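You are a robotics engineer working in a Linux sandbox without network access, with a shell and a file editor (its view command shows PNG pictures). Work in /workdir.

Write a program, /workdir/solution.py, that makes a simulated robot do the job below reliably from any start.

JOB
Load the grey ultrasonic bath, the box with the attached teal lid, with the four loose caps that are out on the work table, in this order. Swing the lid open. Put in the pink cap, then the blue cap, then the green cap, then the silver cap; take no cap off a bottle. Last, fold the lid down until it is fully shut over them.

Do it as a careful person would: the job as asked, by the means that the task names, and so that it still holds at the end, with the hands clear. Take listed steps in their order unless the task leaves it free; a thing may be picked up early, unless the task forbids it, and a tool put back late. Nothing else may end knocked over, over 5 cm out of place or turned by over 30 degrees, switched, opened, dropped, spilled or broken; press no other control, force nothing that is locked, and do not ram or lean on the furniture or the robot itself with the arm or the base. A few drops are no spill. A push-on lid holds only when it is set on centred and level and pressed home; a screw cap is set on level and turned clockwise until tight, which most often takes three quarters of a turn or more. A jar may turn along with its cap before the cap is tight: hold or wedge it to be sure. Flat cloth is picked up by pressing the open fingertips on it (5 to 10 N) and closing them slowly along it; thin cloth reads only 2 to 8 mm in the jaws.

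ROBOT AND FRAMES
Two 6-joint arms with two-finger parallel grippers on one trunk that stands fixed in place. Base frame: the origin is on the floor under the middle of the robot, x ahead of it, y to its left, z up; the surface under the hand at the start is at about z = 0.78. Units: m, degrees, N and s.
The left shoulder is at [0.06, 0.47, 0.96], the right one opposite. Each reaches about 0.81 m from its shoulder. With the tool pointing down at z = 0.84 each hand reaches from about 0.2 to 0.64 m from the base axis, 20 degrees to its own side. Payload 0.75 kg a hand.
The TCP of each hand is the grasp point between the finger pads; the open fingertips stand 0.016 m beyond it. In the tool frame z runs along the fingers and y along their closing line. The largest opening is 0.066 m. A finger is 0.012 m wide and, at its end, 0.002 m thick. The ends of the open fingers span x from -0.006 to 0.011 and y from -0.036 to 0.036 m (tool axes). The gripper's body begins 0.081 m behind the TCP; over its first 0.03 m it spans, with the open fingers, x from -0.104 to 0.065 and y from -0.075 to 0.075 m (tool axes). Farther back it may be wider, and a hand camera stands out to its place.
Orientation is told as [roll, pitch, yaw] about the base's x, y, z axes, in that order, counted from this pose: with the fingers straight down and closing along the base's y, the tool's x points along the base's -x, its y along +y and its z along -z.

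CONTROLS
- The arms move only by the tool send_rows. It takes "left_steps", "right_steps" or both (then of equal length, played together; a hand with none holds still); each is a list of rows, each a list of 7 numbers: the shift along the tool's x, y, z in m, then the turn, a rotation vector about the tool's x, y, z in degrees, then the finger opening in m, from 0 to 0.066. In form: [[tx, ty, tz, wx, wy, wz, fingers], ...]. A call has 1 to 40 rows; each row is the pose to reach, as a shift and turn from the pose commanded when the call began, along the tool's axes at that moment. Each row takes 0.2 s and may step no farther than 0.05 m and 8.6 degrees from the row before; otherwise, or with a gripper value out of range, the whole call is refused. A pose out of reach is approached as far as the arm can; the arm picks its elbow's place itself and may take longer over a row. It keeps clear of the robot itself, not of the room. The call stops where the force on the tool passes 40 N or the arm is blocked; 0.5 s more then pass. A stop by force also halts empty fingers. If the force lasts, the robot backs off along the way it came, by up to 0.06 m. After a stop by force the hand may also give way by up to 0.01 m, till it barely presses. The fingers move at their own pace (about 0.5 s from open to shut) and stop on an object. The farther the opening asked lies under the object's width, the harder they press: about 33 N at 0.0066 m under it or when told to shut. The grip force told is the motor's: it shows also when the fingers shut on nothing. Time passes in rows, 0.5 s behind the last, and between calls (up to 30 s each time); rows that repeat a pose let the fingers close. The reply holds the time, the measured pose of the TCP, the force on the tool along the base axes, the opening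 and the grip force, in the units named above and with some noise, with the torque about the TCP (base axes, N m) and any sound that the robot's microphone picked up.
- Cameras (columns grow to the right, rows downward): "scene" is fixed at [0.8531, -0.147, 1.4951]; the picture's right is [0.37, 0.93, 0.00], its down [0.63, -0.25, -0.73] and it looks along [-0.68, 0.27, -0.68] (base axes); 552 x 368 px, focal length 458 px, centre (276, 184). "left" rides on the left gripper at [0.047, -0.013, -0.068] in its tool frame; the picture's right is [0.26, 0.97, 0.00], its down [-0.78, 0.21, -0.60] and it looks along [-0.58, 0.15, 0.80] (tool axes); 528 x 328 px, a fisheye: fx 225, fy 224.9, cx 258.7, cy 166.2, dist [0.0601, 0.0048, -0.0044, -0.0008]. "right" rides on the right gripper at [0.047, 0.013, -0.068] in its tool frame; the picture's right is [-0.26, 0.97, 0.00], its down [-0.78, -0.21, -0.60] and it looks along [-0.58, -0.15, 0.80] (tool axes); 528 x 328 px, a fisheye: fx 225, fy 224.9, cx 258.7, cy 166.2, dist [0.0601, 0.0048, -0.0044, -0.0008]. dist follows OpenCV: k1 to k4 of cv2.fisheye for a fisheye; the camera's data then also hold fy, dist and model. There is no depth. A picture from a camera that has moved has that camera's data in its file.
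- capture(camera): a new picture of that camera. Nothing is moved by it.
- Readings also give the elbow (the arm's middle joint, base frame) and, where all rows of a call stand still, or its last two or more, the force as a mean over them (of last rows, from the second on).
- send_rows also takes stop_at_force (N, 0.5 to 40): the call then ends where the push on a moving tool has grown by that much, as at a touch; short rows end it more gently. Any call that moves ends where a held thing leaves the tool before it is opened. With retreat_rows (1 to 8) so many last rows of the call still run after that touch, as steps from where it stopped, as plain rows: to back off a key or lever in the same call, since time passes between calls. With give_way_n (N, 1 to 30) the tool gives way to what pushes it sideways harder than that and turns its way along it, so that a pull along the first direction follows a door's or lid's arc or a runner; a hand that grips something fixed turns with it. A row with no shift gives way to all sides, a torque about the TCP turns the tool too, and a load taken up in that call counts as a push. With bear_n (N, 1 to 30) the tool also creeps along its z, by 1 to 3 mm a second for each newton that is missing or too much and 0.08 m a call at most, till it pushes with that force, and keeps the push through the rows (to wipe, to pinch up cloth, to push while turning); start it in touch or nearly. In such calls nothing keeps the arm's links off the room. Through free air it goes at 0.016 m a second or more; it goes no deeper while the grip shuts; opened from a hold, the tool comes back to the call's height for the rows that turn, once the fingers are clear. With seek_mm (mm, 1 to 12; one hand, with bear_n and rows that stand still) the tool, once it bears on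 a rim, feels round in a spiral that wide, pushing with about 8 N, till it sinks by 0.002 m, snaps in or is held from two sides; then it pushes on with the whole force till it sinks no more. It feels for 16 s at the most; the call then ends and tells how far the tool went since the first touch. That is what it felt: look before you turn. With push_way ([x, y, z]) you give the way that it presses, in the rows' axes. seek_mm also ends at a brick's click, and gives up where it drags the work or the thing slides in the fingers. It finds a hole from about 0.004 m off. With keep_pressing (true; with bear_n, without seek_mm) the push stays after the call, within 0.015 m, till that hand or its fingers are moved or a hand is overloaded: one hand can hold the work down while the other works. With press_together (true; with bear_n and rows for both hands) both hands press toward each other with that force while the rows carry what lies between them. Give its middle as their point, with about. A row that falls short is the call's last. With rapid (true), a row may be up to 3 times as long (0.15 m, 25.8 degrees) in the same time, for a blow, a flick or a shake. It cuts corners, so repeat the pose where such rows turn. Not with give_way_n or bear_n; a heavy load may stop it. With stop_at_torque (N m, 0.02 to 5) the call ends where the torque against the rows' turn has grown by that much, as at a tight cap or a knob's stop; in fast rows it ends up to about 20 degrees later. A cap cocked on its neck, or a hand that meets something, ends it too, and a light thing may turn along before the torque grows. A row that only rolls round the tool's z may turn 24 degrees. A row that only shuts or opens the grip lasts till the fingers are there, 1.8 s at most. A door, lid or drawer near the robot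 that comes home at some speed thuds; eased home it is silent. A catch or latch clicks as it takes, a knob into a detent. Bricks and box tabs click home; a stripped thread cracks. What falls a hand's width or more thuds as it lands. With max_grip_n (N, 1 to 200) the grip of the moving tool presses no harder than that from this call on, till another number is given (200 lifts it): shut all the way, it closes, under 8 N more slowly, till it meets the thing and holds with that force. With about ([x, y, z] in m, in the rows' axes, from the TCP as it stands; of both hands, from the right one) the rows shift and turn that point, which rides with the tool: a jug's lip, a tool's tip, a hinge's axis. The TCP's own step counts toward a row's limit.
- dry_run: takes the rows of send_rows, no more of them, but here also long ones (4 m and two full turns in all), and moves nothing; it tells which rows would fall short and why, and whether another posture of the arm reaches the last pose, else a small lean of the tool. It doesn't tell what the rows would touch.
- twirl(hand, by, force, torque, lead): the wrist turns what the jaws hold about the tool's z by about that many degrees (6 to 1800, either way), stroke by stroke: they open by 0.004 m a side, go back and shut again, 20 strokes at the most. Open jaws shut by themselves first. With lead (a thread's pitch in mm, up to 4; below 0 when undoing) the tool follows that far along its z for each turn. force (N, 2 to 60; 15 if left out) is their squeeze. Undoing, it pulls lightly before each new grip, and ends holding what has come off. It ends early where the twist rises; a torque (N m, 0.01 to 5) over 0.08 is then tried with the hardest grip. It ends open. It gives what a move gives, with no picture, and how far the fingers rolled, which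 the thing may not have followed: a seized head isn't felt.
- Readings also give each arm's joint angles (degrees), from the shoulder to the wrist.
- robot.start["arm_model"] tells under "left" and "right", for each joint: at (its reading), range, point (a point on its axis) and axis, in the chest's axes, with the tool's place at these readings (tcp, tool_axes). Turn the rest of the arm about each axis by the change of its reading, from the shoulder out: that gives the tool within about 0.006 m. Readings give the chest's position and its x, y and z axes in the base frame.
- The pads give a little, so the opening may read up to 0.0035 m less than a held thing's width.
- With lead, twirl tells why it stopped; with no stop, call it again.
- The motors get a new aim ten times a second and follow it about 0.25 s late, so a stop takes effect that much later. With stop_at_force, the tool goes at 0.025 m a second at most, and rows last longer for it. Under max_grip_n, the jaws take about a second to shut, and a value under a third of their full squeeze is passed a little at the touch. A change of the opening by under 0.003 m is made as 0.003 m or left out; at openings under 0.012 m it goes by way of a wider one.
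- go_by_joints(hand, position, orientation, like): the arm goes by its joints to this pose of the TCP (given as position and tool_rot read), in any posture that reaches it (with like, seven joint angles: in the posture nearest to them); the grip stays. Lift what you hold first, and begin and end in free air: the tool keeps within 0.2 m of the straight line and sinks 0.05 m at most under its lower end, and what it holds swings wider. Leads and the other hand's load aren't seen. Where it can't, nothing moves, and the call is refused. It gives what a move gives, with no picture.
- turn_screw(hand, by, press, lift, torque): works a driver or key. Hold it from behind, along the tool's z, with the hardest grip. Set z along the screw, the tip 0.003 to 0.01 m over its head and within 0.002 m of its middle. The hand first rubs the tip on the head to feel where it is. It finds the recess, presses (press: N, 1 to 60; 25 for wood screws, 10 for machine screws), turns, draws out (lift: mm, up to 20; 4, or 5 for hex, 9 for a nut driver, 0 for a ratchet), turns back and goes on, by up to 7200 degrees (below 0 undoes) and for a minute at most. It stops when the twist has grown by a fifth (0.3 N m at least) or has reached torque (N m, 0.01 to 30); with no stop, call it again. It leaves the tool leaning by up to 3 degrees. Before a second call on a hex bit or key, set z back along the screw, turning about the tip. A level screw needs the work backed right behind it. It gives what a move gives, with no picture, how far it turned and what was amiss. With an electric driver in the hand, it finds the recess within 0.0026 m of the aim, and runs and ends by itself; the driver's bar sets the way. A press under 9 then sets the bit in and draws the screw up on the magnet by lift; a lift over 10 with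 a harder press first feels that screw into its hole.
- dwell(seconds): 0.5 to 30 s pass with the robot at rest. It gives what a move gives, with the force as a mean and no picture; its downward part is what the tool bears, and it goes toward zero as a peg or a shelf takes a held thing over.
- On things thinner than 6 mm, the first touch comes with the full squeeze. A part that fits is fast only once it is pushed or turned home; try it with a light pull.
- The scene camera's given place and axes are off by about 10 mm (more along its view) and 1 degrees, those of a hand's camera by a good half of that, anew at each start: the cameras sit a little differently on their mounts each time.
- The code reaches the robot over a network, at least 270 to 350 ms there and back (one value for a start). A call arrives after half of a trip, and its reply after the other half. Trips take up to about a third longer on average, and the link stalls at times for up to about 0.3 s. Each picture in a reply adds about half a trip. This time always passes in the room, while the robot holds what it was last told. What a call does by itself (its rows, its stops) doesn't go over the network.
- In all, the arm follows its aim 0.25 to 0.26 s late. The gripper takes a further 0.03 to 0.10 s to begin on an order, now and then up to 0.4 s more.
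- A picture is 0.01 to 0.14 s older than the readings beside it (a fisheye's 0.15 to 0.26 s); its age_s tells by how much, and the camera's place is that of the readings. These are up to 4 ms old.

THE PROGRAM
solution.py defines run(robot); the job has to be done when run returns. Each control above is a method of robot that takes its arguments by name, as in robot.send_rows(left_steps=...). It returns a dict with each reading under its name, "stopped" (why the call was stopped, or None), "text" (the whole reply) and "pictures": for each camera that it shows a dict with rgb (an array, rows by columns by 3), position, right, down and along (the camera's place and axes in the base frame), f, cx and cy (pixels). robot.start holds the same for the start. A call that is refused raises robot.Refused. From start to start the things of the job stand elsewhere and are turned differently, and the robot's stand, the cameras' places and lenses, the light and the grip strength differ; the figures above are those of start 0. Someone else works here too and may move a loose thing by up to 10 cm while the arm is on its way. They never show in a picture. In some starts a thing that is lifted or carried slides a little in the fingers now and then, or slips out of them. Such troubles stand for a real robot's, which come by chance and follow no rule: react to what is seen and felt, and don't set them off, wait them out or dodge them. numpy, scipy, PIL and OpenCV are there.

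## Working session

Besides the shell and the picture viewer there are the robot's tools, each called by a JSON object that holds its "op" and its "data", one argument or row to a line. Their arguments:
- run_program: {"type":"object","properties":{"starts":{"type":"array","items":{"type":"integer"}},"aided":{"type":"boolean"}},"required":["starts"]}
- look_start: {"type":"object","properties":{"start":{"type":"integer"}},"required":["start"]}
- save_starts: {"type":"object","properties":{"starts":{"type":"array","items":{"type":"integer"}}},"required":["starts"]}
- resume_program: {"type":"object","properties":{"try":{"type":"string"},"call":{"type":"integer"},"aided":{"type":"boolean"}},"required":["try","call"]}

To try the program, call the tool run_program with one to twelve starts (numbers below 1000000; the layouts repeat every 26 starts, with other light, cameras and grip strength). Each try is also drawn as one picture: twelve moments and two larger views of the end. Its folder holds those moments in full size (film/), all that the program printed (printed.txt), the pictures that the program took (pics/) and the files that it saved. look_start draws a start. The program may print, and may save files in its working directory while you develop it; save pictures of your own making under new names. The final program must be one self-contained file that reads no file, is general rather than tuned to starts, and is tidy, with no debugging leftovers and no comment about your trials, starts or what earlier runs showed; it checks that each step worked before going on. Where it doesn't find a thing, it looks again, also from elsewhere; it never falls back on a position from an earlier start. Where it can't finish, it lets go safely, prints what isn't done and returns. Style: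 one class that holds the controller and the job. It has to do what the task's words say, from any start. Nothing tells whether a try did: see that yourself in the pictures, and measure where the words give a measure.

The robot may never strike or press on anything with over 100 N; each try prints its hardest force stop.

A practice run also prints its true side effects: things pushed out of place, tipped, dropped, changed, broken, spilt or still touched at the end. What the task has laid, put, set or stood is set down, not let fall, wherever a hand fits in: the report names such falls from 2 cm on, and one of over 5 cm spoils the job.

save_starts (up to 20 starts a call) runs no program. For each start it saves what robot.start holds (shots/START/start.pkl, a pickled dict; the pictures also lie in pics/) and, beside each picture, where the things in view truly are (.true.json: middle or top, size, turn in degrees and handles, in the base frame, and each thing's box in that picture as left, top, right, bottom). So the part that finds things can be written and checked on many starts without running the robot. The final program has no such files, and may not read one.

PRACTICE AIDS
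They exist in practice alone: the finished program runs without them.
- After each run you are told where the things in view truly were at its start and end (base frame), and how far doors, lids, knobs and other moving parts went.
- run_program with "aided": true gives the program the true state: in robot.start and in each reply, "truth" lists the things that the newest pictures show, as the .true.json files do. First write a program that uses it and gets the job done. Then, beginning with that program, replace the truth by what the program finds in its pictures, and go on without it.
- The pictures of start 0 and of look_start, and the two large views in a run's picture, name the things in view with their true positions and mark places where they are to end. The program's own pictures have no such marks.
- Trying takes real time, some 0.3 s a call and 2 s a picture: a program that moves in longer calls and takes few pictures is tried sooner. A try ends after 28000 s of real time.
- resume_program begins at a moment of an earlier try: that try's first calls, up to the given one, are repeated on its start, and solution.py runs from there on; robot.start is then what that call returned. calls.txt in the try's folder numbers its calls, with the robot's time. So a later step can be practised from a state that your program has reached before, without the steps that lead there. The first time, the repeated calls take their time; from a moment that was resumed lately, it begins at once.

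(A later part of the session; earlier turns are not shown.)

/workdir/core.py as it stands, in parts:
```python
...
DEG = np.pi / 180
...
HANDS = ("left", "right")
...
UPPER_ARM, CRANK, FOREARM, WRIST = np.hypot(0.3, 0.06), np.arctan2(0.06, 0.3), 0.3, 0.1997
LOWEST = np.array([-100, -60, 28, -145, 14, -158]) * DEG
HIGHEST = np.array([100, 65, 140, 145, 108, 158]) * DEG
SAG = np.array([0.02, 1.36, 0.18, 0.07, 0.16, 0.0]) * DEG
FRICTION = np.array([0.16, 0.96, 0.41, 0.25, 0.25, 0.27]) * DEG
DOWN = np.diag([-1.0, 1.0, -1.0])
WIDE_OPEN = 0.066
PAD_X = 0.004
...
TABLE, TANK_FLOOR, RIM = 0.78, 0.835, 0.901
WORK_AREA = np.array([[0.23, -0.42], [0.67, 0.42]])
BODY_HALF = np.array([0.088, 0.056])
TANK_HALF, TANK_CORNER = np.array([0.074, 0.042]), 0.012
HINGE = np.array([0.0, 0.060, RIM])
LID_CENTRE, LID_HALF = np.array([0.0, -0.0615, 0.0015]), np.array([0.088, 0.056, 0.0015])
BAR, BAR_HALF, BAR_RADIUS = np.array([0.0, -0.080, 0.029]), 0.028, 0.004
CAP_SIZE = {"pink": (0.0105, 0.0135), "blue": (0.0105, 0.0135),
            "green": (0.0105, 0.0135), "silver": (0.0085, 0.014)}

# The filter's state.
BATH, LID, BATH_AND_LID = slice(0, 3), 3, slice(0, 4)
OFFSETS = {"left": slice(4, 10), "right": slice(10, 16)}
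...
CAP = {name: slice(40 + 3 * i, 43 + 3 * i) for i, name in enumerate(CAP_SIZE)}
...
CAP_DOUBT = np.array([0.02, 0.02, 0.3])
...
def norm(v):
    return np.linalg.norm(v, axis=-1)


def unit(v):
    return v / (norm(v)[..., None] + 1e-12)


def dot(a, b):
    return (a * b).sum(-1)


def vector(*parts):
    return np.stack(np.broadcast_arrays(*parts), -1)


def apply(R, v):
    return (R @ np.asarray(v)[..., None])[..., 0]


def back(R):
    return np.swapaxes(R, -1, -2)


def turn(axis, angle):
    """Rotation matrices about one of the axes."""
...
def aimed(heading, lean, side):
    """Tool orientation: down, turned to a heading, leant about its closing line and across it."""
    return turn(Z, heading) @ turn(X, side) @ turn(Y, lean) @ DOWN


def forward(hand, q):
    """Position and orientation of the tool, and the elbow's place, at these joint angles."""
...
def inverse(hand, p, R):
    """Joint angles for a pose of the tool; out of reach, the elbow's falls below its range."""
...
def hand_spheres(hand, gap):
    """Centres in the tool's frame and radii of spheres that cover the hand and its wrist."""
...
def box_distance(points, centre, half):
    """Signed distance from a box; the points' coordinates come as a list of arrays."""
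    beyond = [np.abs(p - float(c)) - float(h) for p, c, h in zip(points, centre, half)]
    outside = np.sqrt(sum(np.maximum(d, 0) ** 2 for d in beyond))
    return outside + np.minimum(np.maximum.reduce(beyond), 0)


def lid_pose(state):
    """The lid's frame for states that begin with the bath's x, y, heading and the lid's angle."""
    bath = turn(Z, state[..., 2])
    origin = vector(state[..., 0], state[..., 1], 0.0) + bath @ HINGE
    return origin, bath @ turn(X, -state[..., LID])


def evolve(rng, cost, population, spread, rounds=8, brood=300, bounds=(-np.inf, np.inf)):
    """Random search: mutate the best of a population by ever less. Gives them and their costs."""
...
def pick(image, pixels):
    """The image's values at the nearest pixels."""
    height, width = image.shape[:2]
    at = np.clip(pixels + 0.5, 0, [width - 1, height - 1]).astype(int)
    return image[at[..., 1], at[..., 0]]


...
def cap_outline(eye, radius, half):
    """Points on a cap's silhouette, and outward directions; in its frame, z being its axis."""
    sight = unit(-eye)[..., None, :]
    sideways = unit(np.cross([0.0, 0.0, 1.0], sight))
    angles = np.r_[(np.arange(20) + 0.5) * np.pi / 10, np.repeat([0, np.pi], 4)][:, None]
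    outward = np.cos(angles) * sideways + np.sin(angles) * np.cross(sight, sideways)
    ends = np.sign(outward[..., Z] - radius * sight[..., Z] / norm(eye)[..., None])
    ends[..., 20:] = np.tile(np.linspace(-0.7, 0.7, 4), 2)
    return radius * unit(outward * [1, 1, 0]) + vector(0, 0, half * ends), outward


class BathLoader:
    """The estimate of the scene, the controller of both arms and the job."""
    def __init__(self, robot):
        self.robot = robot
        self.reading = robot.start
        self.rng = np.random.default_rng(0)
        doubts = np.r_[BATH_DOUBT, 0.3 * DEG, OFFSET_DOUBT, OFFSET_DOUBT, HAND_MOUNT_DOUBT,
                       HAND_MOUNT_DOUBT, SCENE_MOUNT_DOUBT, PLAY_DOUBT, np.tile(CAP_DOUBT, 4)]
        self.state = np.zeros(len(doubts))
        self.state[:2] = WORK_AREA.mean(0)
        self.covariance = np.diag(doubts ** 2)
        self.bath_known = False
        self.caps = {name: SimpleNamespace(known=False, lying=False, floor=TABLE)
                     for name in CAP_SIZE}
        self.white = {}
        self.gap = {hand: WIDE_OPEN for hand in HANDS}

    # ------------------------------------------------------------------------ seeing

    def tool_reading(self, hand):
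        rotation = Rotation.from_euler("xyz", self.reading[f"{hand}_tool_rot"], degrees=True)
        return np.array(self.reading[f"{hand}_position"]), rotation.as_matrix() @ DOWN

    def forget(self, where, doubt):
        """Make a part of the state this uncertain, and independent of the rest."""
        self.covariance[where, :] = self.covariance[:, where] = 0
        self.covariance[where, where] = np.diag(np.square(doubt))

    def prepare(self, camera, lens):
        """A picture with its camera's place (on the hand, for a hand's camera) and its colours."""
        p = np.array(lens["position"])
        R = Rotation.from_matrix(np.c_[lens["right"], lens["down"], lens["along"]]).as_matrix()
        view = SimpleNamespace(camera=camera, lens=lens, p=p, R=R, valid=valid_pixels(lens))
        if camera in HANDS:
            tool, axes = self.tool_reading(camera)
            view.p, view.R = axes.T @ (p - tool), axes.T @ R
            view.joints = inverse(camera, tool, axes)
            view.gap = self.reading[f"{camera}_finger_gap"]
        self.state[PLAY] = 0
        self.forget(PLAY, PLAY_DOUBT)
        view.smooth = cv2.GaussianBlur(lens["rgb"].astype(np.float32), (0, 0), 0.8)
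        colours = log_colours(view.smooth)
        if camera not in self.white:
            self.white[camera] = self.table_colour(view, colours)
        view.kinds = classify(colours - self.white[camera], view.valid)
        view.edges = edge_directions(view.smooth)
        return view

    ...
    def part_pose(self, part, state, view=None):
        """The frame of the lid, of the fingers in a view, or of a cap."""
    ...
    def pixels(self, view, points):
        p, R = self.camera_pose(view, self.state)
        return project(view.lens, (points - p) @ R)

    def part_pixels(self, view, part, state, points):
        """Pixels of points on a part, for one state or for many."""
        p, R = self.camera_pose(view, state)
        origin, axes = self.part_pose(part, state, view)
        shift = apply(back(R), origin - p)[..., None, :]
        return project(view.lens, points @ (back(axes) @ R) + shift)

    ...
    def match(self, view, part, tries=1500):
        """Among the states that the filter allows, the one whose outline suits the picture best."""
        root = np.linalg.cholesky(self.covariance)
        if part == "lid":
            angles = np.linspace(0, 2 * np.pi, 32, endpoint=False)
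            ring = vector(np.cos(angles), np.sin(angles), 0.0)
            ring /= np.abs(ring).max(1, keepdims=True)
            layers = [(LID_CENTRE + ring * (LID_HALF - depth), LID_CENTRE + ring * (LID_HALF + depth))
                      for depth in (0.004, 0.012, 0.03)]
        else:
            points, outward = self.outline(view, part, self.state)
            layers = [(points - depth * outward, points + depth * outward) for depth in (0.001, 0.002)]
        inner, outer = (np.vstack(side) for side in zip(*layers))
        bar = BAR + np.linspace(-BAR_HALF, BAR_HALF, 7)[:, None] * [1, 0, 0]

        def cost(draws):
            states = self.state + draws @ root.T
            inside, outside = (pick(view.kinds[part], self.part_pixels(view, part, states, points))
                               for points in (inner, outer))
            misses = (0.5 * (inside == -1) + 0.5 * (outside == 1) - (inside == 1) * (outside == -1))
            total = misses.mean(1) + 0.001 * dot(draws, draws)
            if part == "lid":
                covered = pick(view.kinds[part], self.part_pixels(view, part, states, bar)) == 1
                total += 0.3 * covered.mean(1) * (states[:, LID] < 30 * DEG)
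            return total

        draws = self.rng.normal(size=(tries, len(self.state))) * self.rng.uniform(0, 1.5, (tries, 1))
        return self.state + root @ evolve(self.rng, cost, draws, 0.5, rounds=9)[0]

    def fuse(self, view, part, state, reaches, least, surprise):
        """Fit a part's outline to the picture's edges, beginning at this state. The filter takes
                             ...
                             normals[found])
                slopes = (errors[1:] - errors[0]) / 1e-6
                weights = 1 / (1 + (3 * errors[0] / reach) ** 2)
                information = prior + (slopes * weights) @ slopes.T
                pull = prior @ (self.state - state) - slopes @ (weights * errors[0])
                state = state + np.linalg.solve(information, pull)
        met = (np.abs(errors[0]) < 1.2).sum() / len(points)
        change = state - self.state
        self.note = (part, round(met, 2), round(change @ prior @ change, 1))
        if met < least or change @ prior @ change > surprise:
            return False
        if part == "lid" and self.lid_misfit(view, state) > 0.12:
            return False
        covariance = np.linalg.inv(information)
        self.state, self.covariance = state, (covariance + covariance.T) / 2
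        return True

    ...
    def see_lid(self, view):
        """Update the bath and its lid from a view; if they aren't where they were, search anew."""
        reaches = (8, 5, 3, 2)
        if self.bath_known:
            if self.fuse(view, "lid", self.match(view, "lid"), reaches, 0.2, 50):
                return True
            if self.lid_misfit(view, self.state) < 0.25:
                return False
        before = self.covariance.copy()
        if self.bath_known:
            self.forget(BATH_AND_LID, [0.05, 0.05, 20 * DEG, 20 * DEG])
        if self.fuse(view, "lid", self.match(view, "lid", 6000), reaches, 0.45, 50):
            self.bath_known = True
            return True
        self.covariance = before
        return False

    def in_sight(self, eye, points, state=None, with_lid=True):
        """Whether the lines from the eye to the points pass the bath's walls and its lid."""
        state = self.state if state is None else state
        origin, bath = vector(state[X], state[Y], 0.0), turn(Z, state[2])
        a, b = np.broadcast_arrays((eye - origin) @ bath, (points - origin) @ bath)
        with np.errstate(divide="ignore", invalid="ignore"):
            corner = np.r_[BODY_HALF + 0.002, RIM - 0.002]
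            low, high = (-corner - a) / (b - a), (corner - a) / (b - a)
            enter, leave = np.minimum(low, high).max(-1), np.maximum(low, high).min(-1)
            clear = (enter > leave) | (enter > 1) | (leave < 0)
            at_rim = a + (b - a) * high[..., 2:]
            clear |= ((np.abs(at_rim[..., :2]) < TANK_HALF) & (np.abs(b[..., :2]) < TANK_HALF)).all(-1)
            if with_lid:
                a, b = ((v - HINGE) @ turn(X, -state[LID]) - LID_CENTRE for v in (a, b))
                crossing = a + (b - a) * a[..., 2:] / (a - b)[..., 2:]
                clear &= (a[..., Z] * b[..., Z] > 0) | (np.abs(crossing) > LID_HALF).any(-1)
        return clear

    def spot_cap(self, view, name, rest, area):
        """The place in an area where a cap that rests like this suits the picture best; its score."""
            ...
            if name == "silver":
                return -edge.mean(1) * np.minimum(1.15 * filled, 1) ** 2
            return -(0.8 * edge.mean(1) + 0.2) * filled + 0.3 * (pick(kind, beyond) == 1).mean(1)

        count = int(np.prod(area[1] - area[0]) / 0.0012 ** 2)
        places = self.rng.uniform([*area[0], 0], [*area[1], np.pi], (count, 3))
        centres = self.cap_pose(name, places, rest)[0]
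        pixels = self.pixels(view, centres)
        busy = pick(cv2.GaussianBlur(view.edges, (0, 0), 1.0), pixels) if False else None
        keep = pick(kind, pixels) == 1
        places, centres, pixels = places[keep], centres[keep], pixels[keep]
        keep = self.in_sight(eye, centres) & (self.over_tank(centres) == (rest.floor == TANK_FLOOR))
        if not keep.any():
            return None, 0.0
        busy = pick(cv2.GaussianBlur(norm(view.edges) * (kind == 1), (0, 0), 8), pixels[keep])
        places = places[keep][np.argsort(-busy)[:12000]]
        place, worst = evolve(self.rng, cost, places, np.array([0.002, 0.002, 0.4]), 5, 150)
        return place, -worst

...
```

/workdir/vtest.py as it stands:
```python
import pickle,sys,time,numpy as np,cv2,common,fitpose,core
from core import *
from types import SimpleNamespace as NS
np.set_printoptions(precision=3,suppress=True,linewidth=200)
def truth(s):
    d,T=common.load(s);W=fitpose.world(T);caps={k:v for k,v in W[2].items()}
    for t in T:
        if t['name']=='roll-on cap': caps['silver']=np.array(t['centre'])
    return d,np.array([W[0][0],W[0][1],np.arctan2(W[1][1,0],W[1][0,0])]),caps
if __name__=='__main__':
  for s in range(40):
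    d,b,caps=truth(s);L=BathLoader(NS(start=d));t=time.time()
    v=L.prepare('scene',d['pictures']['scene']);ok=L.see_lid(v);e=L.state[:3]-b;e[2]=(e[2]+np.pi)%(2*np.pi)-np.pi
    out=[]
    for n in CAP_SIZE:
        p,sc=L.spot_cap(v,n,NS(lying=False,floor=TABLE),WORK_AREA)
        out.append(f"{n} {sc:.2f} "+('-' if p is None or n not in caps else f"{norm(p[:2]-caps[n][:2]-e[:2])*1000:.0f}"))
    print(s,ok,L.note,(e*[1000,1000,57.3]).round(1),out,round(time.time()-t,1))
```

View /workdir/v/a.png

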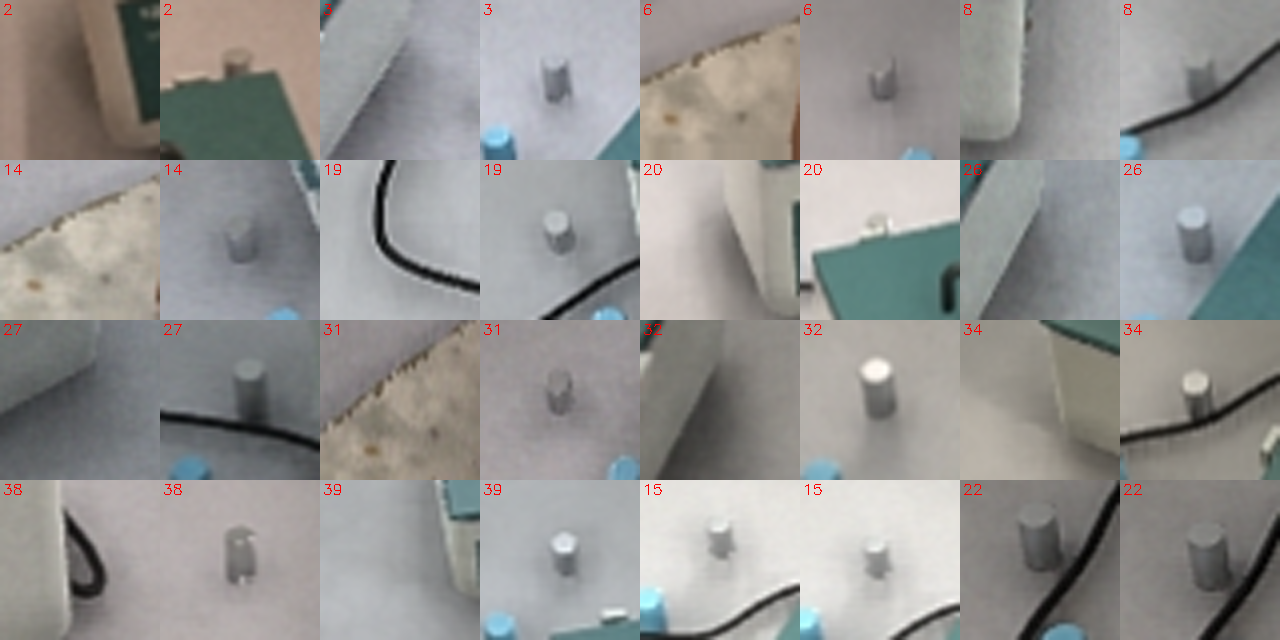

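```bash
cd /workdir; python3 - <<'EOF'
s=open('core.py').read()
s=s.replace('''    angles = np.r_[(np.arange(20) + 0.5) * np.pi / 10, np.repeat([0, np.pi], 4)][:, None]
''','''    arc = np.linspace(35, 145, 8) * DEG
    angles = np.r_[arc, -arc, np.repeat([0, np.pi], 4)][:, None]
''').replace('ends[..., 20:] =','ends[..., 16:] =')
s=s.replace('''        busy = pick(cv2.GaussianBlur(view.edges, (0, 0), 1.0), pixels) if False else None
''','')
s=s.replace('''        busy = pick(cv2.GaussianBlur(norm(view.edges) * (kind == 1), (0, 0), 8), pixels[keep])
        places = places[keep][np.argsort(-busy)[:12000]]
''','''        size = view.lens["f"] * CAP_SIZE[name][1] / np.median(norm(centres - eye))
        edges = view.edges * (kind == 1)[..., None]
        curved = (cv2.GaussianBlur(norm(edges), (0, 0), size)
                  - norm(cv2.GaussianBlur(edges, (0, 0), size)))
        places = places[keep][np.argsort(-pick(curved, pixels[keep]))[:15000]]
''')
s=s.replace('''        bar = BAR + np.linspace(-BAR_HALF, BAR_HALF, 7)[:, None] * [1, 0, 0]

''','''
''').replace('''            misses = (0.5 * (inside == -1) + 0.5 * (outside == 1) - (inside == 1) * (outside == -1))
            total = misses.mean(1) + 0.001 * dot(draws, draws)
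            if part == "lid":
                covered = pick(view.kinds[part], self.part_pixels(view, part, states, bar)) == 1
                total += 0.3 * covered.mean(1) * (states[:, LID] < 30 * DEG)
            return total
''','''            misses = 0.5 * (inside == -1) + 0.5 * (outside == 1) - (inside == 1) * (outside == -1)
            return misses.mean(1) + 0.001 * dot(draws, draws)
''')
s=s.replace('''        if self.fuse(view, "lid", self.match(view, "lid", 6000), reaches, 0.45, 50):
''','''        state = self.match(view, "lid", 6000)
        if not self.bath_known:
            state = self.face_handle(view, state)
        if self.fuse(view, "lid", state, reaches, 0.45, 50):
''')
s=s.replace('''    def in_sight(''','''    def face_handle(self, view, state):
        """The shut lid looks alike after half a turn: take the heading where its dark bar is."""
        states = np.array([state, state])
        states[:, 2] = (state[2] + np.array([0, np.pi]) + np.pi) % (2 * np.pi) - np.pi
        bar = BAR + vector(np.linspace(-0.8, 0.8, 9) * BAR_HALF, 0, 0)
        darkest = cv2.erode(view.smooth[..., 1], np.ones((7, 7), np.uint8))
        return states[pick(darkest, self.part_pixels(view, "lid", states, bar)).mean(1).argmin()]

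    def in_sight(''')
s=s.replace("self.note = (part, round(met, 2), round(change @ prior @ change, 1))","self.note = (part, round(float(met), 2), round(float(change @ prior @ change), 1))")
open('core.py','w').write(s)
EOF
python3 vtest.py
```

```text
0 True ('lid', 0.97, 2.8) [ 5.8 -4.4 -0.4] ['pink 0.87 3', 'blue 0.87 3', 'green 0.84 2', 'silver 0.57 2'] 0.6
1 True ('lid', 0.89, 4.8) [10.8 -9.3 -0.3] ['pink 0.78 3', 'blue 0.87 3', 'green 0.82 3', 'silver 0.44 4'] 0.6
2 True ('lid', 0.96, 5.8) [7.1 3.  0.1] ['pink 0.92 1', 'blue 0.18 2', 'green 0.82 1', 'silver 0.44 324'] 0.6
3 True ('lid', 1.0, 0.5) [-2.9  3.9  0.2] ['pink 0.87 3', 'blue 0.84 2', 'green 0.85 4', 'silver 0.75 9'] 0.6
4 True ('lid', 0.93, 2.8) [ 1.3 -1.7  0.4] ['pink 0.73 3', 'blue 0.64 4', 'green 0.50 6', 'silver 0.72 5'] 0.6
5 True ('lid', 0.97, 1.6) [-16.7 -28.1   0.5] ['pink 0.83 8', 'blue 0.84 4', 'green 0.76 6', 'silver 0.72 5'] 0.6
6 True ('lid', 0.9, 2.3) [-9.   9.2  0.6] ['pink 0.83 4', 'blue 0.84 2', 'green 0.79 5', 'silver 0.61 307'] 0.6
7 True ('lid', 0.93, 4.3) [ 8.3 -1.1  0. ] ['pink 0.88 1', 'blue 0.81 3', 'green 0.83 2', 'silver 0.75 3'] 0.6
8 True ('lid', 0.68, 5.4) [ -3.1 -23.8   0.9] ['pink 0.85 5', 'blue 0.86 1', 'green 0.80 5', 'silver 0.45 266'] 0.7
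9 True ('lid', 0.62, 4.7) [-7.4 18.7 -1.1] ['pink 0.90 3', 'blue 0.91 4', 'green 0.84 5', 'silver 0.71 5'] 0.6
10 True ('lid', 1.0, 1.9) [-14.5  -4.3   0.9] ['pink 0.85 4', 'blue 0.67 1', 'green 0.77 5', 'silver 0.85 2'] 0.6
11 True ('lid', 0.94, 3.6) [-15.3  -1.7  -0.6] ['pink 0.87 1', 'blue 0.57 4', 'green 0.80 1', 'silver 0.75 3'] 0.6
12 True ('lid', 0.93, 1.4) [-4.9 -4.  -1. ] ['pink 0.78 4', 'blue 0.86 3', 'green 0.79 3', 'silver 0.74 5'] 0.6
13 True ('lid', 0.94, 4.7) [-11.9 -16.9  -0.1] ['pink 0.81 5', 'blue 0.89 4', 'green 0.82 3', 'silver 0.77 4'] 0.6
14 True ('lid', 0.74, 2.2) [-13.2  -5.4   0.9] ['pink 0.83 8', 'blue 0.83 2', 'green 0.81 6', 'silver 0.56 313'] 0.5
15 True ('lid', 0.93, 3.0) [-4.3  5.1  0.6] ['pink 0.76 3', 'blue 0.41 4', 'green 0.77 3', 'silver 0.67 15'] 0.6
16 True ('lid', 0.76, 0.6) [-8.6 12.3 -0.4] ['pink 0.84 3', 'blue 0.85 2', 'green 0.85 5', 'silver 0.79 6'] 0.5
17 True ('lid', 0.78, 3.9) [-11.3 -11.3  -2.1] ['pink 0.79 4', 'blue 0.88 6', 'green 0.83 4', 'silver 0.74 7'] 0.6
18 True ('lid', 0.96, 2.6) [-13.6   4.   -0.2] ['pink 0.87 4', 'blue 0.73 3', 'green 0.88 5', 'silver 0.74 4'] 0.6
19 True ('lid', 1.0, 2.7) [-0.4 10.  -0.7] ['pink 0.81 1', 'blue 0.87 4', 'green 0.73 1', 'silver 0.64 304'] 0.6
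20 True ('lid', 1.0, 5.6) [ 1.1 -3.   0.4] ['pink 0.89 2', 'blue 0.65 2', 'green 0.90 2', 'silver 0.40 198'] 0.7
21 True ('lid', 0.99, 3.4) [ 4.7 12.3 -0.6] ['pink 0.86 3', 'blue 0.74 4', 'green 0.82 4', 'silver 0.77 4'] 0.6
22 True ('lid', 0.75, 2.8) [0.2 7.8 0.2] ['pink 0.89 1', 'blue 0.92 5', 'green 0.86 2', 'silver 0.54 5'] 0.6
23 True ('lid', 0.89, 2.5) [-10.   23.2  -0.2] ['pink 0.83 1', 'blue 0.84 5', 'green 0.80 3', 'silver 0.52 6'] 0.6
24 True ('lid', 0.97, 4.2) [ -1.1 -15.8   0.4] ['pink 0.14 16', 'blue 0.79 2', 'green 0.71 1', 'silver 0.73 2'] 0.6
25 True ('lid', 0.9, 0.7) [  3.1 -10.9  -0.8] ['pink 0.86 4', 'blue 0.88 5', 'green 0.70 1', 'silver 0.57 4'] 0.6
26 True ('lid', 0.9, 0.7) [-9.4  0.7  0.2] ['pink 0.84 5', 'blue 0.86 3', 'green 0.82 6', 'silver 0.67 5'] 0.6
27 True ('lid', 0.74, 3.5) [-11.5  16.3  -0.3] ['pink 0.87 3', 'blue 0.89 7', 'green 0.83 3', 'silver 0.39 252'] 0.6
28 True ('lid', 0.93, 7.1) [-1.  -3.6  0.3] ['pink 0.85 1', 'blue 0.68 1', 'green 0.85 1', 'silver 0.79 0'] 0.6
29 True ('lid', 0.83, 1.4) [ 2.1  1.8 -0.5] ['pink 0.89 3', 'blue 0.89 3', 'green 0.88 2', 'silver 0.79 5'] 0.6
30 True ('lid', 0.85, 3.2) [-5.  -2.1  0.5] ['pink 0.81 4', 'blue 0.71 4', 'green 0.81 2', 'silver 0.72 16'] 0.6
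31 True ('lid', 0.99, 1.1) [ 5.3 -4.6 -0.2] ['pink 0.81 2', 'blue 0.73 5', 'green 0.69 2', 'silver 0.77 4'] 0.6
32 True ('lid', 0.75, 3.3) [-17.7   3.4   0.1] ['pink 0.85 4', 'blue 0.86 6', 'green 0.77 4', 'silver 0.74 7'] 0.6
33 True ('lid', 0.94, 2.4) [ 17.4 -23.2   0.2] ['pink 0.78 4', 'blue 0.64 3', 'green 0.75 3', 'silver 0.68 3'] 0.6
34 True ('lid', 0.88, 3.3) [16.7 -8.5  0.2] ['pink 0.83 1', 'blue 0.89 1', 'green 0.79 1', 'silver 0.61 230'] 0.6
35 True ('lid', 0.76, 1.7) [19.4  4.4  0. ] ['pink 0.87 1', 'blue 0.85 3', 'green 0.86 2', 'silver 0.62 3'] 0.7
36 True ('lid', 1.0, 5.1) [-4.8 15.4 -1.4] ['pink 0.82 3', 'blue 0.69 5', 'green 0.77 4', 'silver 0.69 6'] 0.6
37 True ('lid', 1.0, 3.5) [ 6.7 -3.1  0.5] ['pink 0.72 2', 'blue 0.68 3', 'green 0.70 4', 'silver 0.74 3'] 0.6
38 True ('lid', 0.92, 2.2) [-1.4  7.6  0.2] ['pink 0.91 1', 'blue 0.75 1', 'green 0.89 2', 'silver 0.80 3'] 0.6
39 True ('lid', 0.94, 2.4) [-13.4  10.9  -0.8] ['pink 0.78 3', 'blue 0.78 4', 'green 0.68 0', 'silver 0.64 4'] 0.6
```

```bash
cd /workdir; python3 - <<'EOF'
s=open('core.py').read()
s=s.replace('''        self.white = {}
        self.gap = {hand: WIDE_OPEN for hand in HANDS}
''','''        self.white = {}
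        self.mounts = {}
        self.gap = {hand: WIDE_OPEN for hand in HANDS}
        self.command = {}
        self.lag = {hand: np.array([SAG - FRICTION, SAG + FRICTION]) for hand in HANDS}
        self.adrift = set(HANDS)
        self.parked = set()
        self.way_out = {}
        self.held = None
        self.cord = np.zeros((0, 3))
''')
s=s.replace('''            view.gap = self.reading[f"{camera}_finger_gap"]
''','''            view.gap = self.reading[f"{camera}_finger_gap"]
            self.mounts[camera] = view.p
''')
s=s.replace('''# The filter's state.''','''LID_OPEN, LID_OPEN_ENOUGH, LID_STAYS = 97 * DEG, 88 * DEG, 77 * DEG
BAR_GAP, EDGE_GAP = 0.022, 0.024
BAR_FORCE, CAP_FORCE = 8, 14
BAR_GRIP, EDGE_GRIP, CAP_GRIP = (np.array([PAD_X, 0, z]) for z in (0.003, -0.002, 0.008))
# A move that costs this much breaks a joint's limit or touches something.
UNSAFE = 100

# The filter's state.''')
s+='''
    def see_cap(self, view, name):
        """Update a cap from a view: near its place if that is known, else wherever it may be."""
        cap, where = self.caps[name], CAP[name]
        if cap.known:
            areas = {cap.floor: self.state[where][:2] + [[-0.025], [0.025]]}
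        else:
            areas = {TABLE: WORK_AREA}
            if self.state[LID] > 60 * DEG:
                areas[TANK_FLOOR] = self.state[:2] + [[-0.08], [0.08]]
        options = []
        for floor, area in areas.items():
            for lying in (False, True):
                rest = SimpleNamespace(known=True, lying=lying, floor=floor)
                place, score = self.spot_cap(view, name, rest, area)
                options.append((score - 0.07 * (lying != cap.lying), place, rest))
        score, place, rest = max(options, key=lambda option: option[0])
        self.score = score
        if score < (0.68 if name == "silver" and not cap.known else 0.5):
            return False
        state = self.state.copy()
        state[where] = place
        self.caps[name] = rest
        if cap == rest:
            self.covariance[where, where] += np.diag([0.0004, 0.0004, 0.3]) ** 2
            if self.fuse(view, name, state, (3, 2), 0.4, 14):
                return True
        self.state = state
        self.forget(where, CAP_DOUBT)
        self.fuse(view, name, state, (3, 2), 0.4, 14)
        return True

    def trace_cord(self, view, name):
        """Note where thin dark things, such as the bath's cord, lie round a cap."""
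        steps = np.arange(-0.03, 0.031, 0.003)
        x, y = np.meshgrid(steps, steps)
        spots = self.cap_centre(name) + vector(x, y, -0.006).reshape(-1, 3)
        green = view.smooth[..., 1]
        around = cv2.morphologyEx(green, cv2.MORPH_CLOSE, np.ones((19, 19), np.uint8))
        self.cord = spots[pick(green < 0.4 * around, self.pixels(view, spots))]

    def cap_centre(self, name):
        return self.part_pose(name, self.state)[0]

    def capture(self, camera):
        return self.prepare(camera, self.robot.capture(camera=camera)["pictures"][camera])

    def look(self, camera, sought=()):
        """Take a picture and update the bath, the caps of known place and the sought ones."""
        view = self.capture(camera)
        view.seen = {"lid"} if self.see_lid(view) else set()
        for name, cap in self.caps.items():
            if self.bath_known and (cap.known or name in sought) and self.see_cap(view, name):
                view.seen.add(name)
        return view

    # ------------------------------------------------------------------------ planning

    def clearances(self, hand, q, gap, lid, skip):
        """The arm's least distance from each thing in the room, for poses q and lid angles."""
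        p, R, elbow = forward(hand, q)
        centres, radii = hand_spheres(hand, gap)
        if self.held or "load" in skip:
            centres, radii = np.vstack([centres, CAP_GRIP]), np.r_[radii, 0.0125]
        wrist = (p - WRIST * R[..., Z])[..., None, :]
        forearm = wrist + np.linspace(0.15, 0.9, 5)[:, None] * (elbow[..., None, :] - wrist)
        points = np.concatenate([p[..., None, :] + centres @ back(R), forearm], -2)
        radii = np.r_[radii, np.full(5, 0.035)].astype(np.float32)
        tips = (norm(points - p[..., None, :]).reshape(-1, len(radii))[0] < 0.06).astype(np.float32)
        room = list(np.moveaxis(points, -1, 0).astype(np.float32))
        local = (points - vector(*self.state[:2], 0.0)) @ turn(Z, self.state[2])
        x, y, z = bath = list(np.moveaxis(local, -1, 0).astype(np.float32))
        lid = np.asarray(self.state[LID] if lid is None else lid, np.float32)[..., None]
        dy, dz = y - float(HINGE[Y]), z - RIM
        on_lid = [x, dy * np.cos(lid) - dz * np.sin(lid), dy * np.sin(lid) + dz * np.cos(lid)]

        tank = box_distance([x, y], (0, 0), TANK_HALF - TANK_CORNER) - TANK_CORNER
        body = box_distance(bath, (0, 0.001, 0), (*(BODY_HALF + 0.001), RIM))
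        post = [np.abs(x)] + on_lid[1:]
        things = {
            "table": z - TABLE + tips * ("floor" in skip),
            "clutter": box_distance(room, (1.17, 0, 0), (0.5, 1, 1.015)),
            "robot": box_distance(room, (0, 0, 0), (0.2, 1, 0.9)),
            "walls": np.maximum(body, -tank),
            "button": box_distance(bath, (0.042, -0.06, 0.836), (0.012, 0.008, 0.012)),
            "hinges": box_distance(bath, HINGE + [0, 0.002, -0.004], (0.062, 0.008, 0.01)),
            "lid": box_distance(on_lid, LID_CENTRE, LID_HALF) + tips * ("lid" in skip),
            "handle": np.minimum(box_distance(post, (BAR_HALF, BAR[Y], 0.017), (0.004, 0.004, 0.016)),
                                 box_distance(on_lid, BAR, (BAR_HALF, BAR_RADIUS, BAR_RADIUS)))
            + tips * ("handle" in skip)}
        for name, cap in self.caps.items():
            if cap.known and name not in skip:
                cx, cy, cz = self.cap_centre(name).tolist()
                radius, half = CAP_SIZE[name]
                across = np.hypot(room[X] - cx, room[Y] - cy)
                things[name] = box_distance([across, z], (0, cz), (half, radius) if cap.lying
                                            else (radius, half))
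        return np.stack([(distance - radii).min(-1) for distance in things.values()], -1)

    def move_cost(self, hand, q, gap, lid=None, skip=(), wanted=0.014):
        """How near the joints' limits and the things about each of these joint paths comes."""
        read = q - self.state[OFFSETS[hand]]
        excess = np.maximum(LOWEST - read, read - HIGHEST).max(1)
        jumps = (np.abs(np.diff(q, axis=1)) > 60 * DEG).any((1, 2))
        cost = (np.maximum(excess / (5 * DEG) + 1.5, 0) ** 2).sum(1)
        cost += UNSAFE * ((excess > 0).any(1) + jumps)
        near = np.nonzero((excess < 3 * DEG).all(1))[0]
        cost += 10 * UNSAFE
        for some in np.array_split(near, len(near) // 100 + 1):
            if len(some):
                free = self.clearances(hand, q[some], gap, None if lid is None else lid[some], skip).min(1)
                cost[some] += ((np.maximum(wanted - free, 0) * 3.5 / wanted) ** 2).sum(1)
                cost[some] += UNSAFE * ((free < 0.002).any(1) - 10)
        return cost

    def search(self, hand, shape, ranges, gap, skip=(), wanted=0.014, tries=2500):
        """The best move of a kind. shape turns rows of parameters into the tool's positions and
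        orientations along the move, the lid's angles with them and a cost of its own."""
        low, high = np.array(ranges, float).T

        def cost(rows):
            p, R, lid, extra = shape(rows)
            return self.move_cost(hand, inverse(hand, p, R), gap, lid, skip, wanted) + extra

        move = SimpleNamespace(hand=hand, shape=shape, weigh=cost, bounds=(low, high), gap=gap)
        self.improve(move, self.rng.uniform(low, high, (tries, len(low))), 0.2, 8)
        return move

    def improve(self, move, population, spread, rounds):
        low, high = move.bounds
        move.choice, move.cost = evolve(self.rng, move.weigh, population, spread * (high - low),
                                        rounds, 160, move.bounds)
        p, R = move.shape(move.choice[None])[:2]
        move.path = inverse(move.hand, p[0], np.broadcast_to(R[0], p[0].shape + (3,)))

    def refresh(self, move):
        """Fit a move to the newest estimate; whether it is still safe."""
        self.improve(move, move.choice[None], 0.0, 0)
        if move.cost >= UNSAFE:
            self.improve(move, move.choice[None], 0.03, 4)
        return move.cost < UNSAFE

    @staticmethod
    def best(moves):
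        """The cheapest of the moves, if it is safe."""
        move = min(moves, key=lambda move: move.cost)
        return move if move.cost < UNSAFE else None

    def plan_view(self, hand, targets, distance, wish=None):
        """A pose whose camera looks at these points from about so far, above the fingertips."""
        sight = np.array([-np.sin(18 * DEG), 0, np.cos(18 * DEG)])
        now = self.true_joints(hand)

        def shape(rows):
            R = aimed(*rows.T[:3])
            eye = targets.mean(0) - rows[:, 3:] * (R @ sight)
            p = eye - R @ self.mounts[hand]
            q = inverse(hand, p, R)
            extra = 30 * (1 - self.in_sight(eye[:, None], targets).mean(1))
            extra += ((rows[:, 3] - distance) / 0.03) ** 2 + (0.7 * norm(q - now) if wish is None
                                                              else wish(q, eye))
            return p[:, None], R[:, None], None, extra

        ranges = [(-np.pi, np.pi), (-60 * DEG, 60 * DEG), (-55 * DEG, 55 * DEG),
                  (distance - 0.04, distance + 0.1)]
        return self.search(hand, shape, ranges, WIDE_OPEN, wanted=0.06)

    def plan_bar_swing(self, hand, end_range):
        """Pinch the lid's bar, which may roll in the fingers, and swing the lid to an end angle."""
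        along = np.r_[0, 0, np.linspace(0, 1, 9), 1, 1]
        backing = np.r_[0.055, 0.025, np.zeros(9), 0.025, 0.055][:, None]

        def shape(rows):
            end, flip, slide, roll, last_roll, lean, last_lean = rows.T[:, :, None]
            lid = self.state[LID] + along * (end - self.state[LID])
            origin, axes = lid_pose(vector(*self.state[BATH], lid))
            R = (axes @ turn(X, -roll - along * (last_roll - roll))
                 @ turn(Y, lean + along * (last_lean - lean)) @ turn(Z, np.pi * flip.round()) @ DOWN)
            p = origin + apply(axes, BAR + vector(slide, 0, 0)) - R @ BAR_GRIP - backing * R[..., Z]
            extra = ((end_range[1] - end) / (2 * DEG) + (slide / 0.012) ** 2 + (last_roll - roll) ** 2
                     + (lean ** 2 + last_lean ** 2) / (35 * DEG) ** 2
                     + ((last_lean - lean) / (25 * DEG)) ** 2)
            return p, R, lid, extra[:, 0]

        ranges = [end_range, (0, 1), (-0.012, 0.012)] + 2 * [(-80 * DEG, 50 * DEG)] + 2 * [(-55 * DEG, 55 * DEG)]
        return self.search(hand, shape, ranges, BAR_GAP, ("handle",), tries=5000)

    def plan_edge_swing(self, hand, end):
        """Put the open fingers astride an edge of the raised lid and nudge it to an end angle."""
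        along = np.r_[0, 0, np.linspace(0, 1, 4), 1, 1, 1]
        pushing = np.r_[0, 0, 0, 1, 1, 1, 0, 0, 0]
        backing = np.r_[0.06, 0.03, np.zeros(5), 0.03, 0.06][:, None]

        def shape(rows):
            flip, place, slant, roll, last_roll = rows.T[:, :, None]
            lid = self.state[LID] + along * (end - self.state[LID])
            origin, axes = lid_pose(vector(*self.state[BATH], lid))
            rolls = roll + along * (last_roll - roll)
            R = (axes @ turn(Z, slant) @ turn(X, np.pi / 2 - rolls) @ turn(Z, np.pi * flip.round()) @ DOWN)
            round_corner = np.maximum(np.abs(place) - LID_HALF[X], 0)
            edge = LID_CENTRE + vector(np.clip(place, -LID_HALF[X], LID_HALF[X]), round_corner - LID_HALF[Y], 0)
            way = np.sign(end - self.state[LID])
            slack = EDGE_GAP / 2 - LID_HALF[Z] - 0.018 * np.maximum(-way * np.sin(rolls), 0)
            p = (origin + apply(axes, edge + vector(0, 0, way * pushing * slack))
                 - R @ EDGE_GRIP - backing * R[..., Z])
            bite = 0.018 * vector(-np.sin(slant), np.cos(slant), 0) + edge - LID_CENTRE
            inset = (LID_HALF - np.abs(bite))[..., :2].min(-1)
            extra = ((roll ** 2 + last_roll ** 2) / (12 * DEG) ** 2 + (round_corner / 0.03) ** 2
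                     + ((0.018 - inset) / 0.003) ** 2 + UNSAFE * (inset < 0.01))
            return p, R, lid, extra[:, 0]

        ranges = [(0, 1), (-0.135, 0.135), (-100 * DEG, 100 * DEG)] + 2 * [(-28 * DEG, 28 * DEG)]
        return self.search(hand, shape, ranges, EDGE_GAP, ("lid",), tries=5000)

    def plan_pick(self, hand, name, onward=None):
        """Come down on a cap. onward gives the cost of what follows from its axis in the tool."""
        backing = np.array([0.07, 0.045, 0.02, 0.0])[:, None]
        gap = 2 * CAP_SIZE[name][0] + 0.018

        def shape(rows):
            heading, lean, side, upward = rows.T
            centre, axes = self.part_pose(name, self.state)
            if self.caps[name].lying:
                along = self.state[CAP[name]][2]
                heading = along + np.pi * ((heading - along) / np.pi).round()
            R = aimed(heading, lean, side)
            grip = centre + [0, 0, 0.001 if self.caps[name].lying else 0.0055]
            away = unit(vector(0, 0, upward) - (1 - upward[:, None]) * R[..., Z])
            p = (grip - R @ CAP_GRIP)[:, None] + backing * away[:, None]
            extra = (side / (5 * DEG)) ** 2 + (lean / (30 * DEG)) ** 2 + upward ** 2
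            for tip in (grip + sign * 0.4 * gap * R[..., Y] for sign in (1, -1)):
                crowd = np.exp(-(norm((tip[:, None] - self.cord)[..., :2]) / 0.008) ** 2)
                extra += 4 * crowd.max(1, initial=0)
            if onward:
                extra += onward(axes[:, Z] @ R)
            return p, R[:, None], None, extra

        ranges = [(-np.pi, np.pi), (-55 * DEG, 55 * DEG), (-15 * DEG, 15 * DEG), (0, 1)]
        return self.search(hand, shape, ranges, gap, (name, "floor"))

    def plan_put(self, hand, name, floor, hold=None):
        """Set a held cap down in the tank or on the table. hold is its centre and axis in the
        tool; without it, the cap is taken to be upright in the fingers however they lean."""
        radius, half = CAP_SIZE[name]
        rising = np.array([0.105, 0.08, 0.06, 0.04, 0.02, 0.0])[:, None]
        others = [self.cap_centre(other) for other, cap in self.caps.items()
                  if cap.known and cap.floor == floor and other != name]

        def shape(rows):
            x, y, height, heading, lean, side, upward = rows.T
            R = aimed(heading, lean, side)
            if hold is None:
                offset, upright = R @ CAP_GRIP - [0, 0, 0.0055], np.cos(side)
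            else:
                offset, upright = R @ hold[0], np.minimum(np.abs((R @ hold[1])[:, Z]), 1)
            centre = vector(x, y, floor + height + half * upright + radius * np.sqrt(1 - upright ** 2))
            extra = (height / 0.005) ** 2 + np.minimum(np.arccos(upright) / (12 * DEG), 2.5) ** 2
            if floor == TANK_FLOOR:
                extra += 2 * np.exp(-(x / 0.022) ** 2) + 1.5 * np.exp(-(y / 0.012) ** 2)
                centre = centre @ turn(Z, self.state[2]).T + vector(*self.state[:2], 0.0)
            else:
                extra += self.table_spot_cost(hand, centre)
            for other in others:
                extra += 3 * np.exp(-(norm((centre - other)[:, :2]) / 0.03) ** 2)
            away = vector(0, 0, upward) - (1 - upward[:, None]) * R[..., Z]
            p = (centre - offset)[:, None] + rising * (away / away[:, 2:])[:, None]
            tips = p[:, -1, Z] + (R @ [PAD_X, 0, 0.016])[:, Z] - floor
            return p, R[:, None], None, extra + UNSAFE * (tips < 0.004)

        area = [(-0.052, 0.052), (-0.022, 0.022)] if floor == TANK_FLOOR else [(0.29, 0.55), (-0.25, 0.25)]
        ranges = area + [(0.001, 0.012), (-np.pi, np.pi), (-55 * DEG, 55 * DEG), (-35 * DEG, 35 * DEG), (0, 1)]
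        return self.search(hand, shape, ranges, 2 * radius + 0.008, (name, "floor", "load"), tries=8000)

    def true_joints(self, hand):
        return inverse(hand, *self.tool_reading(hand)) + self.state[OFFSETS[hand]]
'''
open('core.py','w').write(s)
EOF
cat > ptest.py <<'EOF'
from vtest import *
def setup(s):
    d,b,caps=truth(s);L=BathLoader(NS(start=d));L.state[:3]=b;L.bath_known=True
    for h in HANDS: L.prepare(h,d['pictures'][h])
    for s2 in (s%26,s%26+26):
        if s2<40:
            for n,c in truth(s2)[2].items(): L.state[CAP[n]][:2]=c[:2];L.caps[n].known=True
    return L
if __name__=='__main__':
  for s in (map(int,sys.argv[1:]) if len(sys.argv)>1 else range(26)):
    L=setup(s);t=time.time()
    ms=[L.plan_bar_swing(h,(LID_STAYS,LID_OPEN)) for h in HANDS]
    o=f"{s} {L.state[:2].round(2)} {L.state[2]/DEG:.0f} "+' | '.join(f"{m.hand[0]} {m.cost:.0f} end {m.choice[0]/DEG:.0f} r{(m.choice[3:]/DEG).round()}" for m in ms)
    m=min(ms,key=lambda m:m.cost)
    if m.choice[0]<LID_OPEN_ENOUGH:
        L.state[LID]=m.choice[0];e=[L.plan_edge_swing(h,LID_OPEN) for h in HANDS];o+=' edge '+' '.join(f"{m.cost:.0f} {m.choice[1]:.2f} {(m.choice[2:]/DEG).round()}" for m in e)
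    print(o,round(time.time()-t,1))
EOF
python3 ptest.py
```

```text
0 [0.43 0.02] -12 l 0 end 97 r[  0.  -1. -13. -10.] | r 1195 end 77 r[  5. -80. -34. -55.] 0.7
1 [0.41 0.04] -130 l 1182 end 77 r[-14. -80. -32. -55.] | r 2 end 97 r[-0.  0. 19. 32.] 0.6
2 [ 0.49 -0.01] 176 l 1121 end 77 r[-18. -80.  45.  55.] | r 2 end 97 r[15. 13. 17. 11.] 0.6
3 [ 0.46 -0.03] -4 l 2 end 97 r[24. 20. -9. -4.] | r 128 end 77 r[-31. -80. -32. -48.] 0.9
4 [0.41 0.05] -171 l 126 end 82 r[-42. -79.  39.  49.] | r 2 end 97 r[15. 15. 17. 12.] 0.9
5 [0.45 0.04] -78 l 9 end 92 r[-21. -39. -33. -55.] | r 1154 end 77 r[-31. -80.  43.  55.] 0.5
6 [0.4  0.01] -10 l 1 end 97 r[ 6.  4. -7. -5.] | r 1152 end 77 r[-62. -80. -44. -55.] 0.6
7 [0.43 0.  ] 137 l 3 end 97 r[ -2. -11.  26.  40.] | r 2 end 97 r[17. -2.  3. 19.] 1.2
8 [ 0.35 -0.  ] -162 l 1167 end 77 r[-33. -80.  23.  55.] | r 0 end 97 r[3. 2. 4. 2.] 0.7
9 [0.37 0.  ] -24 l 0 end 97 r[ 5. -6. -5. -2.] | r 1202 end 77 r[-31. -80. -30. -55.] 0.7Traceback (most recent call last):
  File "/workdir/ptest.py", line 16, in <module>
    L.state[LID]=m.choice[0];e=[L.plan_edge_swing(h,LID_OPEN) for h in HANDS];o+=' edge '+' '.join(f"{m.cost:.0f} {m.choice[1]:.2f} {(m.choice[2:]/DEG).round()}" for m in e)
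                                ~~~~~~~~~~~~~~~~~^^^^^^^^^^^^
  File "/workdir/core.py", line 780, in plan_edge_swing
    return self.search(hand, shape, ranges, EDGE_GAP, ("lid",), tries=5000)
           ~~~~~~~~~~~^^^^^^^^^^^^^^^^^^^^^^^^^^^^^^^^^^^^^^^^^^^^^^^^^^^^^
  File "/workdir/core.py", line 693, in search
    self.improve(move, self.rng.uniform(low, high, (tries, len(low))), 0.2, 8)
    ~~~~~~~~~~~~^^^^^^^^^^^^^^^^^^^^^^^^^^^^^^^^^^^^^^^^^^^^^^^^^^^^^^^^^^^^^^
  File "/workdir/core.py", line 698, in improve
    move.choice, move.cost = evolve(self.rng, move.weigh, population, spread * (high - low),
                             ~~~~~~^^^^^^^^^^^^^^^^^^^^^^^^^^^^^^^^^^^^^^^^^^^^^^^^^^^^^^^^^
                                    rounds, 160, move.bounds)
                                    ^^^^^^^^^^^^^^^^^^^^^^^^^
  File "/workdir/core.py", line 179, in evolve
    costs = cost(population)
  File "/workdir/core.py", line 690, in cost
    return self.move_cost(hand, inverse(hand, p, R), gap, lid, skip, wanted) + extra
           ~~~~~~~~~~~~~~^^^^^^^^^^^^^^^^^^^^^^^^^^^^^^^^^^^^^^^^^^^^^^^^^^^
  File "/workdir/core.py", line 678, in move_cost
    free = self.clearances(hand, q[some], gap, None if lid is None else lid[some], skip).min(1)
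                                                                        ~~~^^^^^^
IndexError: index 503 is out of bounds for axis 0 with size 9
```

```bash
cd /workdir; python3 - <<'EOF'
s=open('core.py').read()
s=s.replace('''                free = self.clearances(hand, q[some], gap, None if lid is None else lid[some], skip).min(1)
''','''                free = self.clearances(hand, q[some], gap, lid[some], skip).min(1)
''').replace('''        read = q - self.state[OFFSETS[hand]]
        excess''','''        lid = np.broadcast_to(self.state[LID] if lid is None else lid, q.shape[:2])
        read = q - self.state[OFFSETS[hand]]
        excess''').replace("lid = np.asarray(self.state[LID] if lid is None else lid, np.float32)[..., None]","lid = lid[..., None].astype(np.float32)")
s=s.replace("move.path = inverse(move.hand, p[0], np.broadcast_to(R[0], p[0].shape + (3,)))","move.path = inverse(move.hand, p[0], R[0])")
open('core.py','w').write(s)
EOF
wc -l core.py; python3 ptest.py $(seq 10 25)
```

```text
843 core.py
10 [0.51 0.04] -116 l 1247 end 77 r[-38. -80. -17. -55.] | r 17 end 78 r[-16. -38.  43.  55.] edge 19 -0.10 [-71. -24. -28.] 0 0.10 [76.  1. -0.] 1.1
11 [0.43 0.05] -174 l 126 end 83 r[-37. -79.  43.  52.] | r 2 end 97 r[10.  3. 25. 16.] 0.8
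12 [0.5  0.02] 110 l 1 end 97 r[-2. -2. 24. 15.] | r 3 end 97 r[39. -4.  0. -3.] 1.0
13 [0.45 0.02] 135 l 2 end 97 r[ 1. -2. 27. 36.] | r 2 end 97 r[ 22. -12.   2.  13.] 1.0
14 [ 0.37 -0.05] -3 l 1 end 97 r[  8.   0. -16. -12.] | r 122 end 92 r[-37. -79. -40. -55.] 1.0
15 [0.51 0.03] -174 l 1146 end 77 r[-48. -80.  19.  55.] | r 3 end 97 r[13. 10. 33. 24.] 0.6
16 [ 0.4  -0.03] -8 l 1 end 97 r[  8.   8. -15.  -8.] | r 128 end 77 r[-22. -80. -28. -44.] 0.9
17 [ 0.48 -0.04] -26 l 2 end 97 r[  2.  -1. -32. -24.] | r 1211 end 77 r[-42. -80. -26. -55.] 0.6
18 [0.45 0.01] -121 l 1210 end 77 r[-34. -80. -20. -55.] | r 4 end 97 r[-53. -56.  25.  34.] 0.6
19 [ 0.4  -0.06] -113 l 1158 end 77 r[-37. -80. -29. -55.] | r 3 end 97 r[ 2. 11. 31. 47.] 0.7
20 [0.42 0.09] -180 l 13 end 82 r[-21. -39.  38.  55.] | r 3 end 97 r[45. 23. -0. -2.] 0.9
21 [ 0.5  -0.03] -138 l 1564 end 77 r[-28. -80. -27. -53.] | r 3 end 97 r[-52. -51.  23.  27.] 0.6
22 [ 0.41 -0.05] 173 l 235 end 77 r[-55. -80.  16.  55.] | r 0 end 97 r[ 4. -1.  3.  4.] 0.7
23 [ 0.43 -0.04] 170 l 130 end 77 r[-48. -80.  23.  55.] | r 1 end 97 r[6. 4. 8. 4.] 0.8
24 [0.55 0.04] -84 l 1122 end 77 r[-37. -80. -23. -55.] | r 1255 end 77 r[-38. -80.  36.  55.] edge 1 -0.09 [-59.  -5.  -4.] 6 0.10 [ 66.  -5. -26.] 0.7
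25 [0.4  0.02] -44 l 1 end 97 r[ -0.   0. -13. -18.] | r 1253 end 77 r[-42. -80.  29.  55.] 0.6
```

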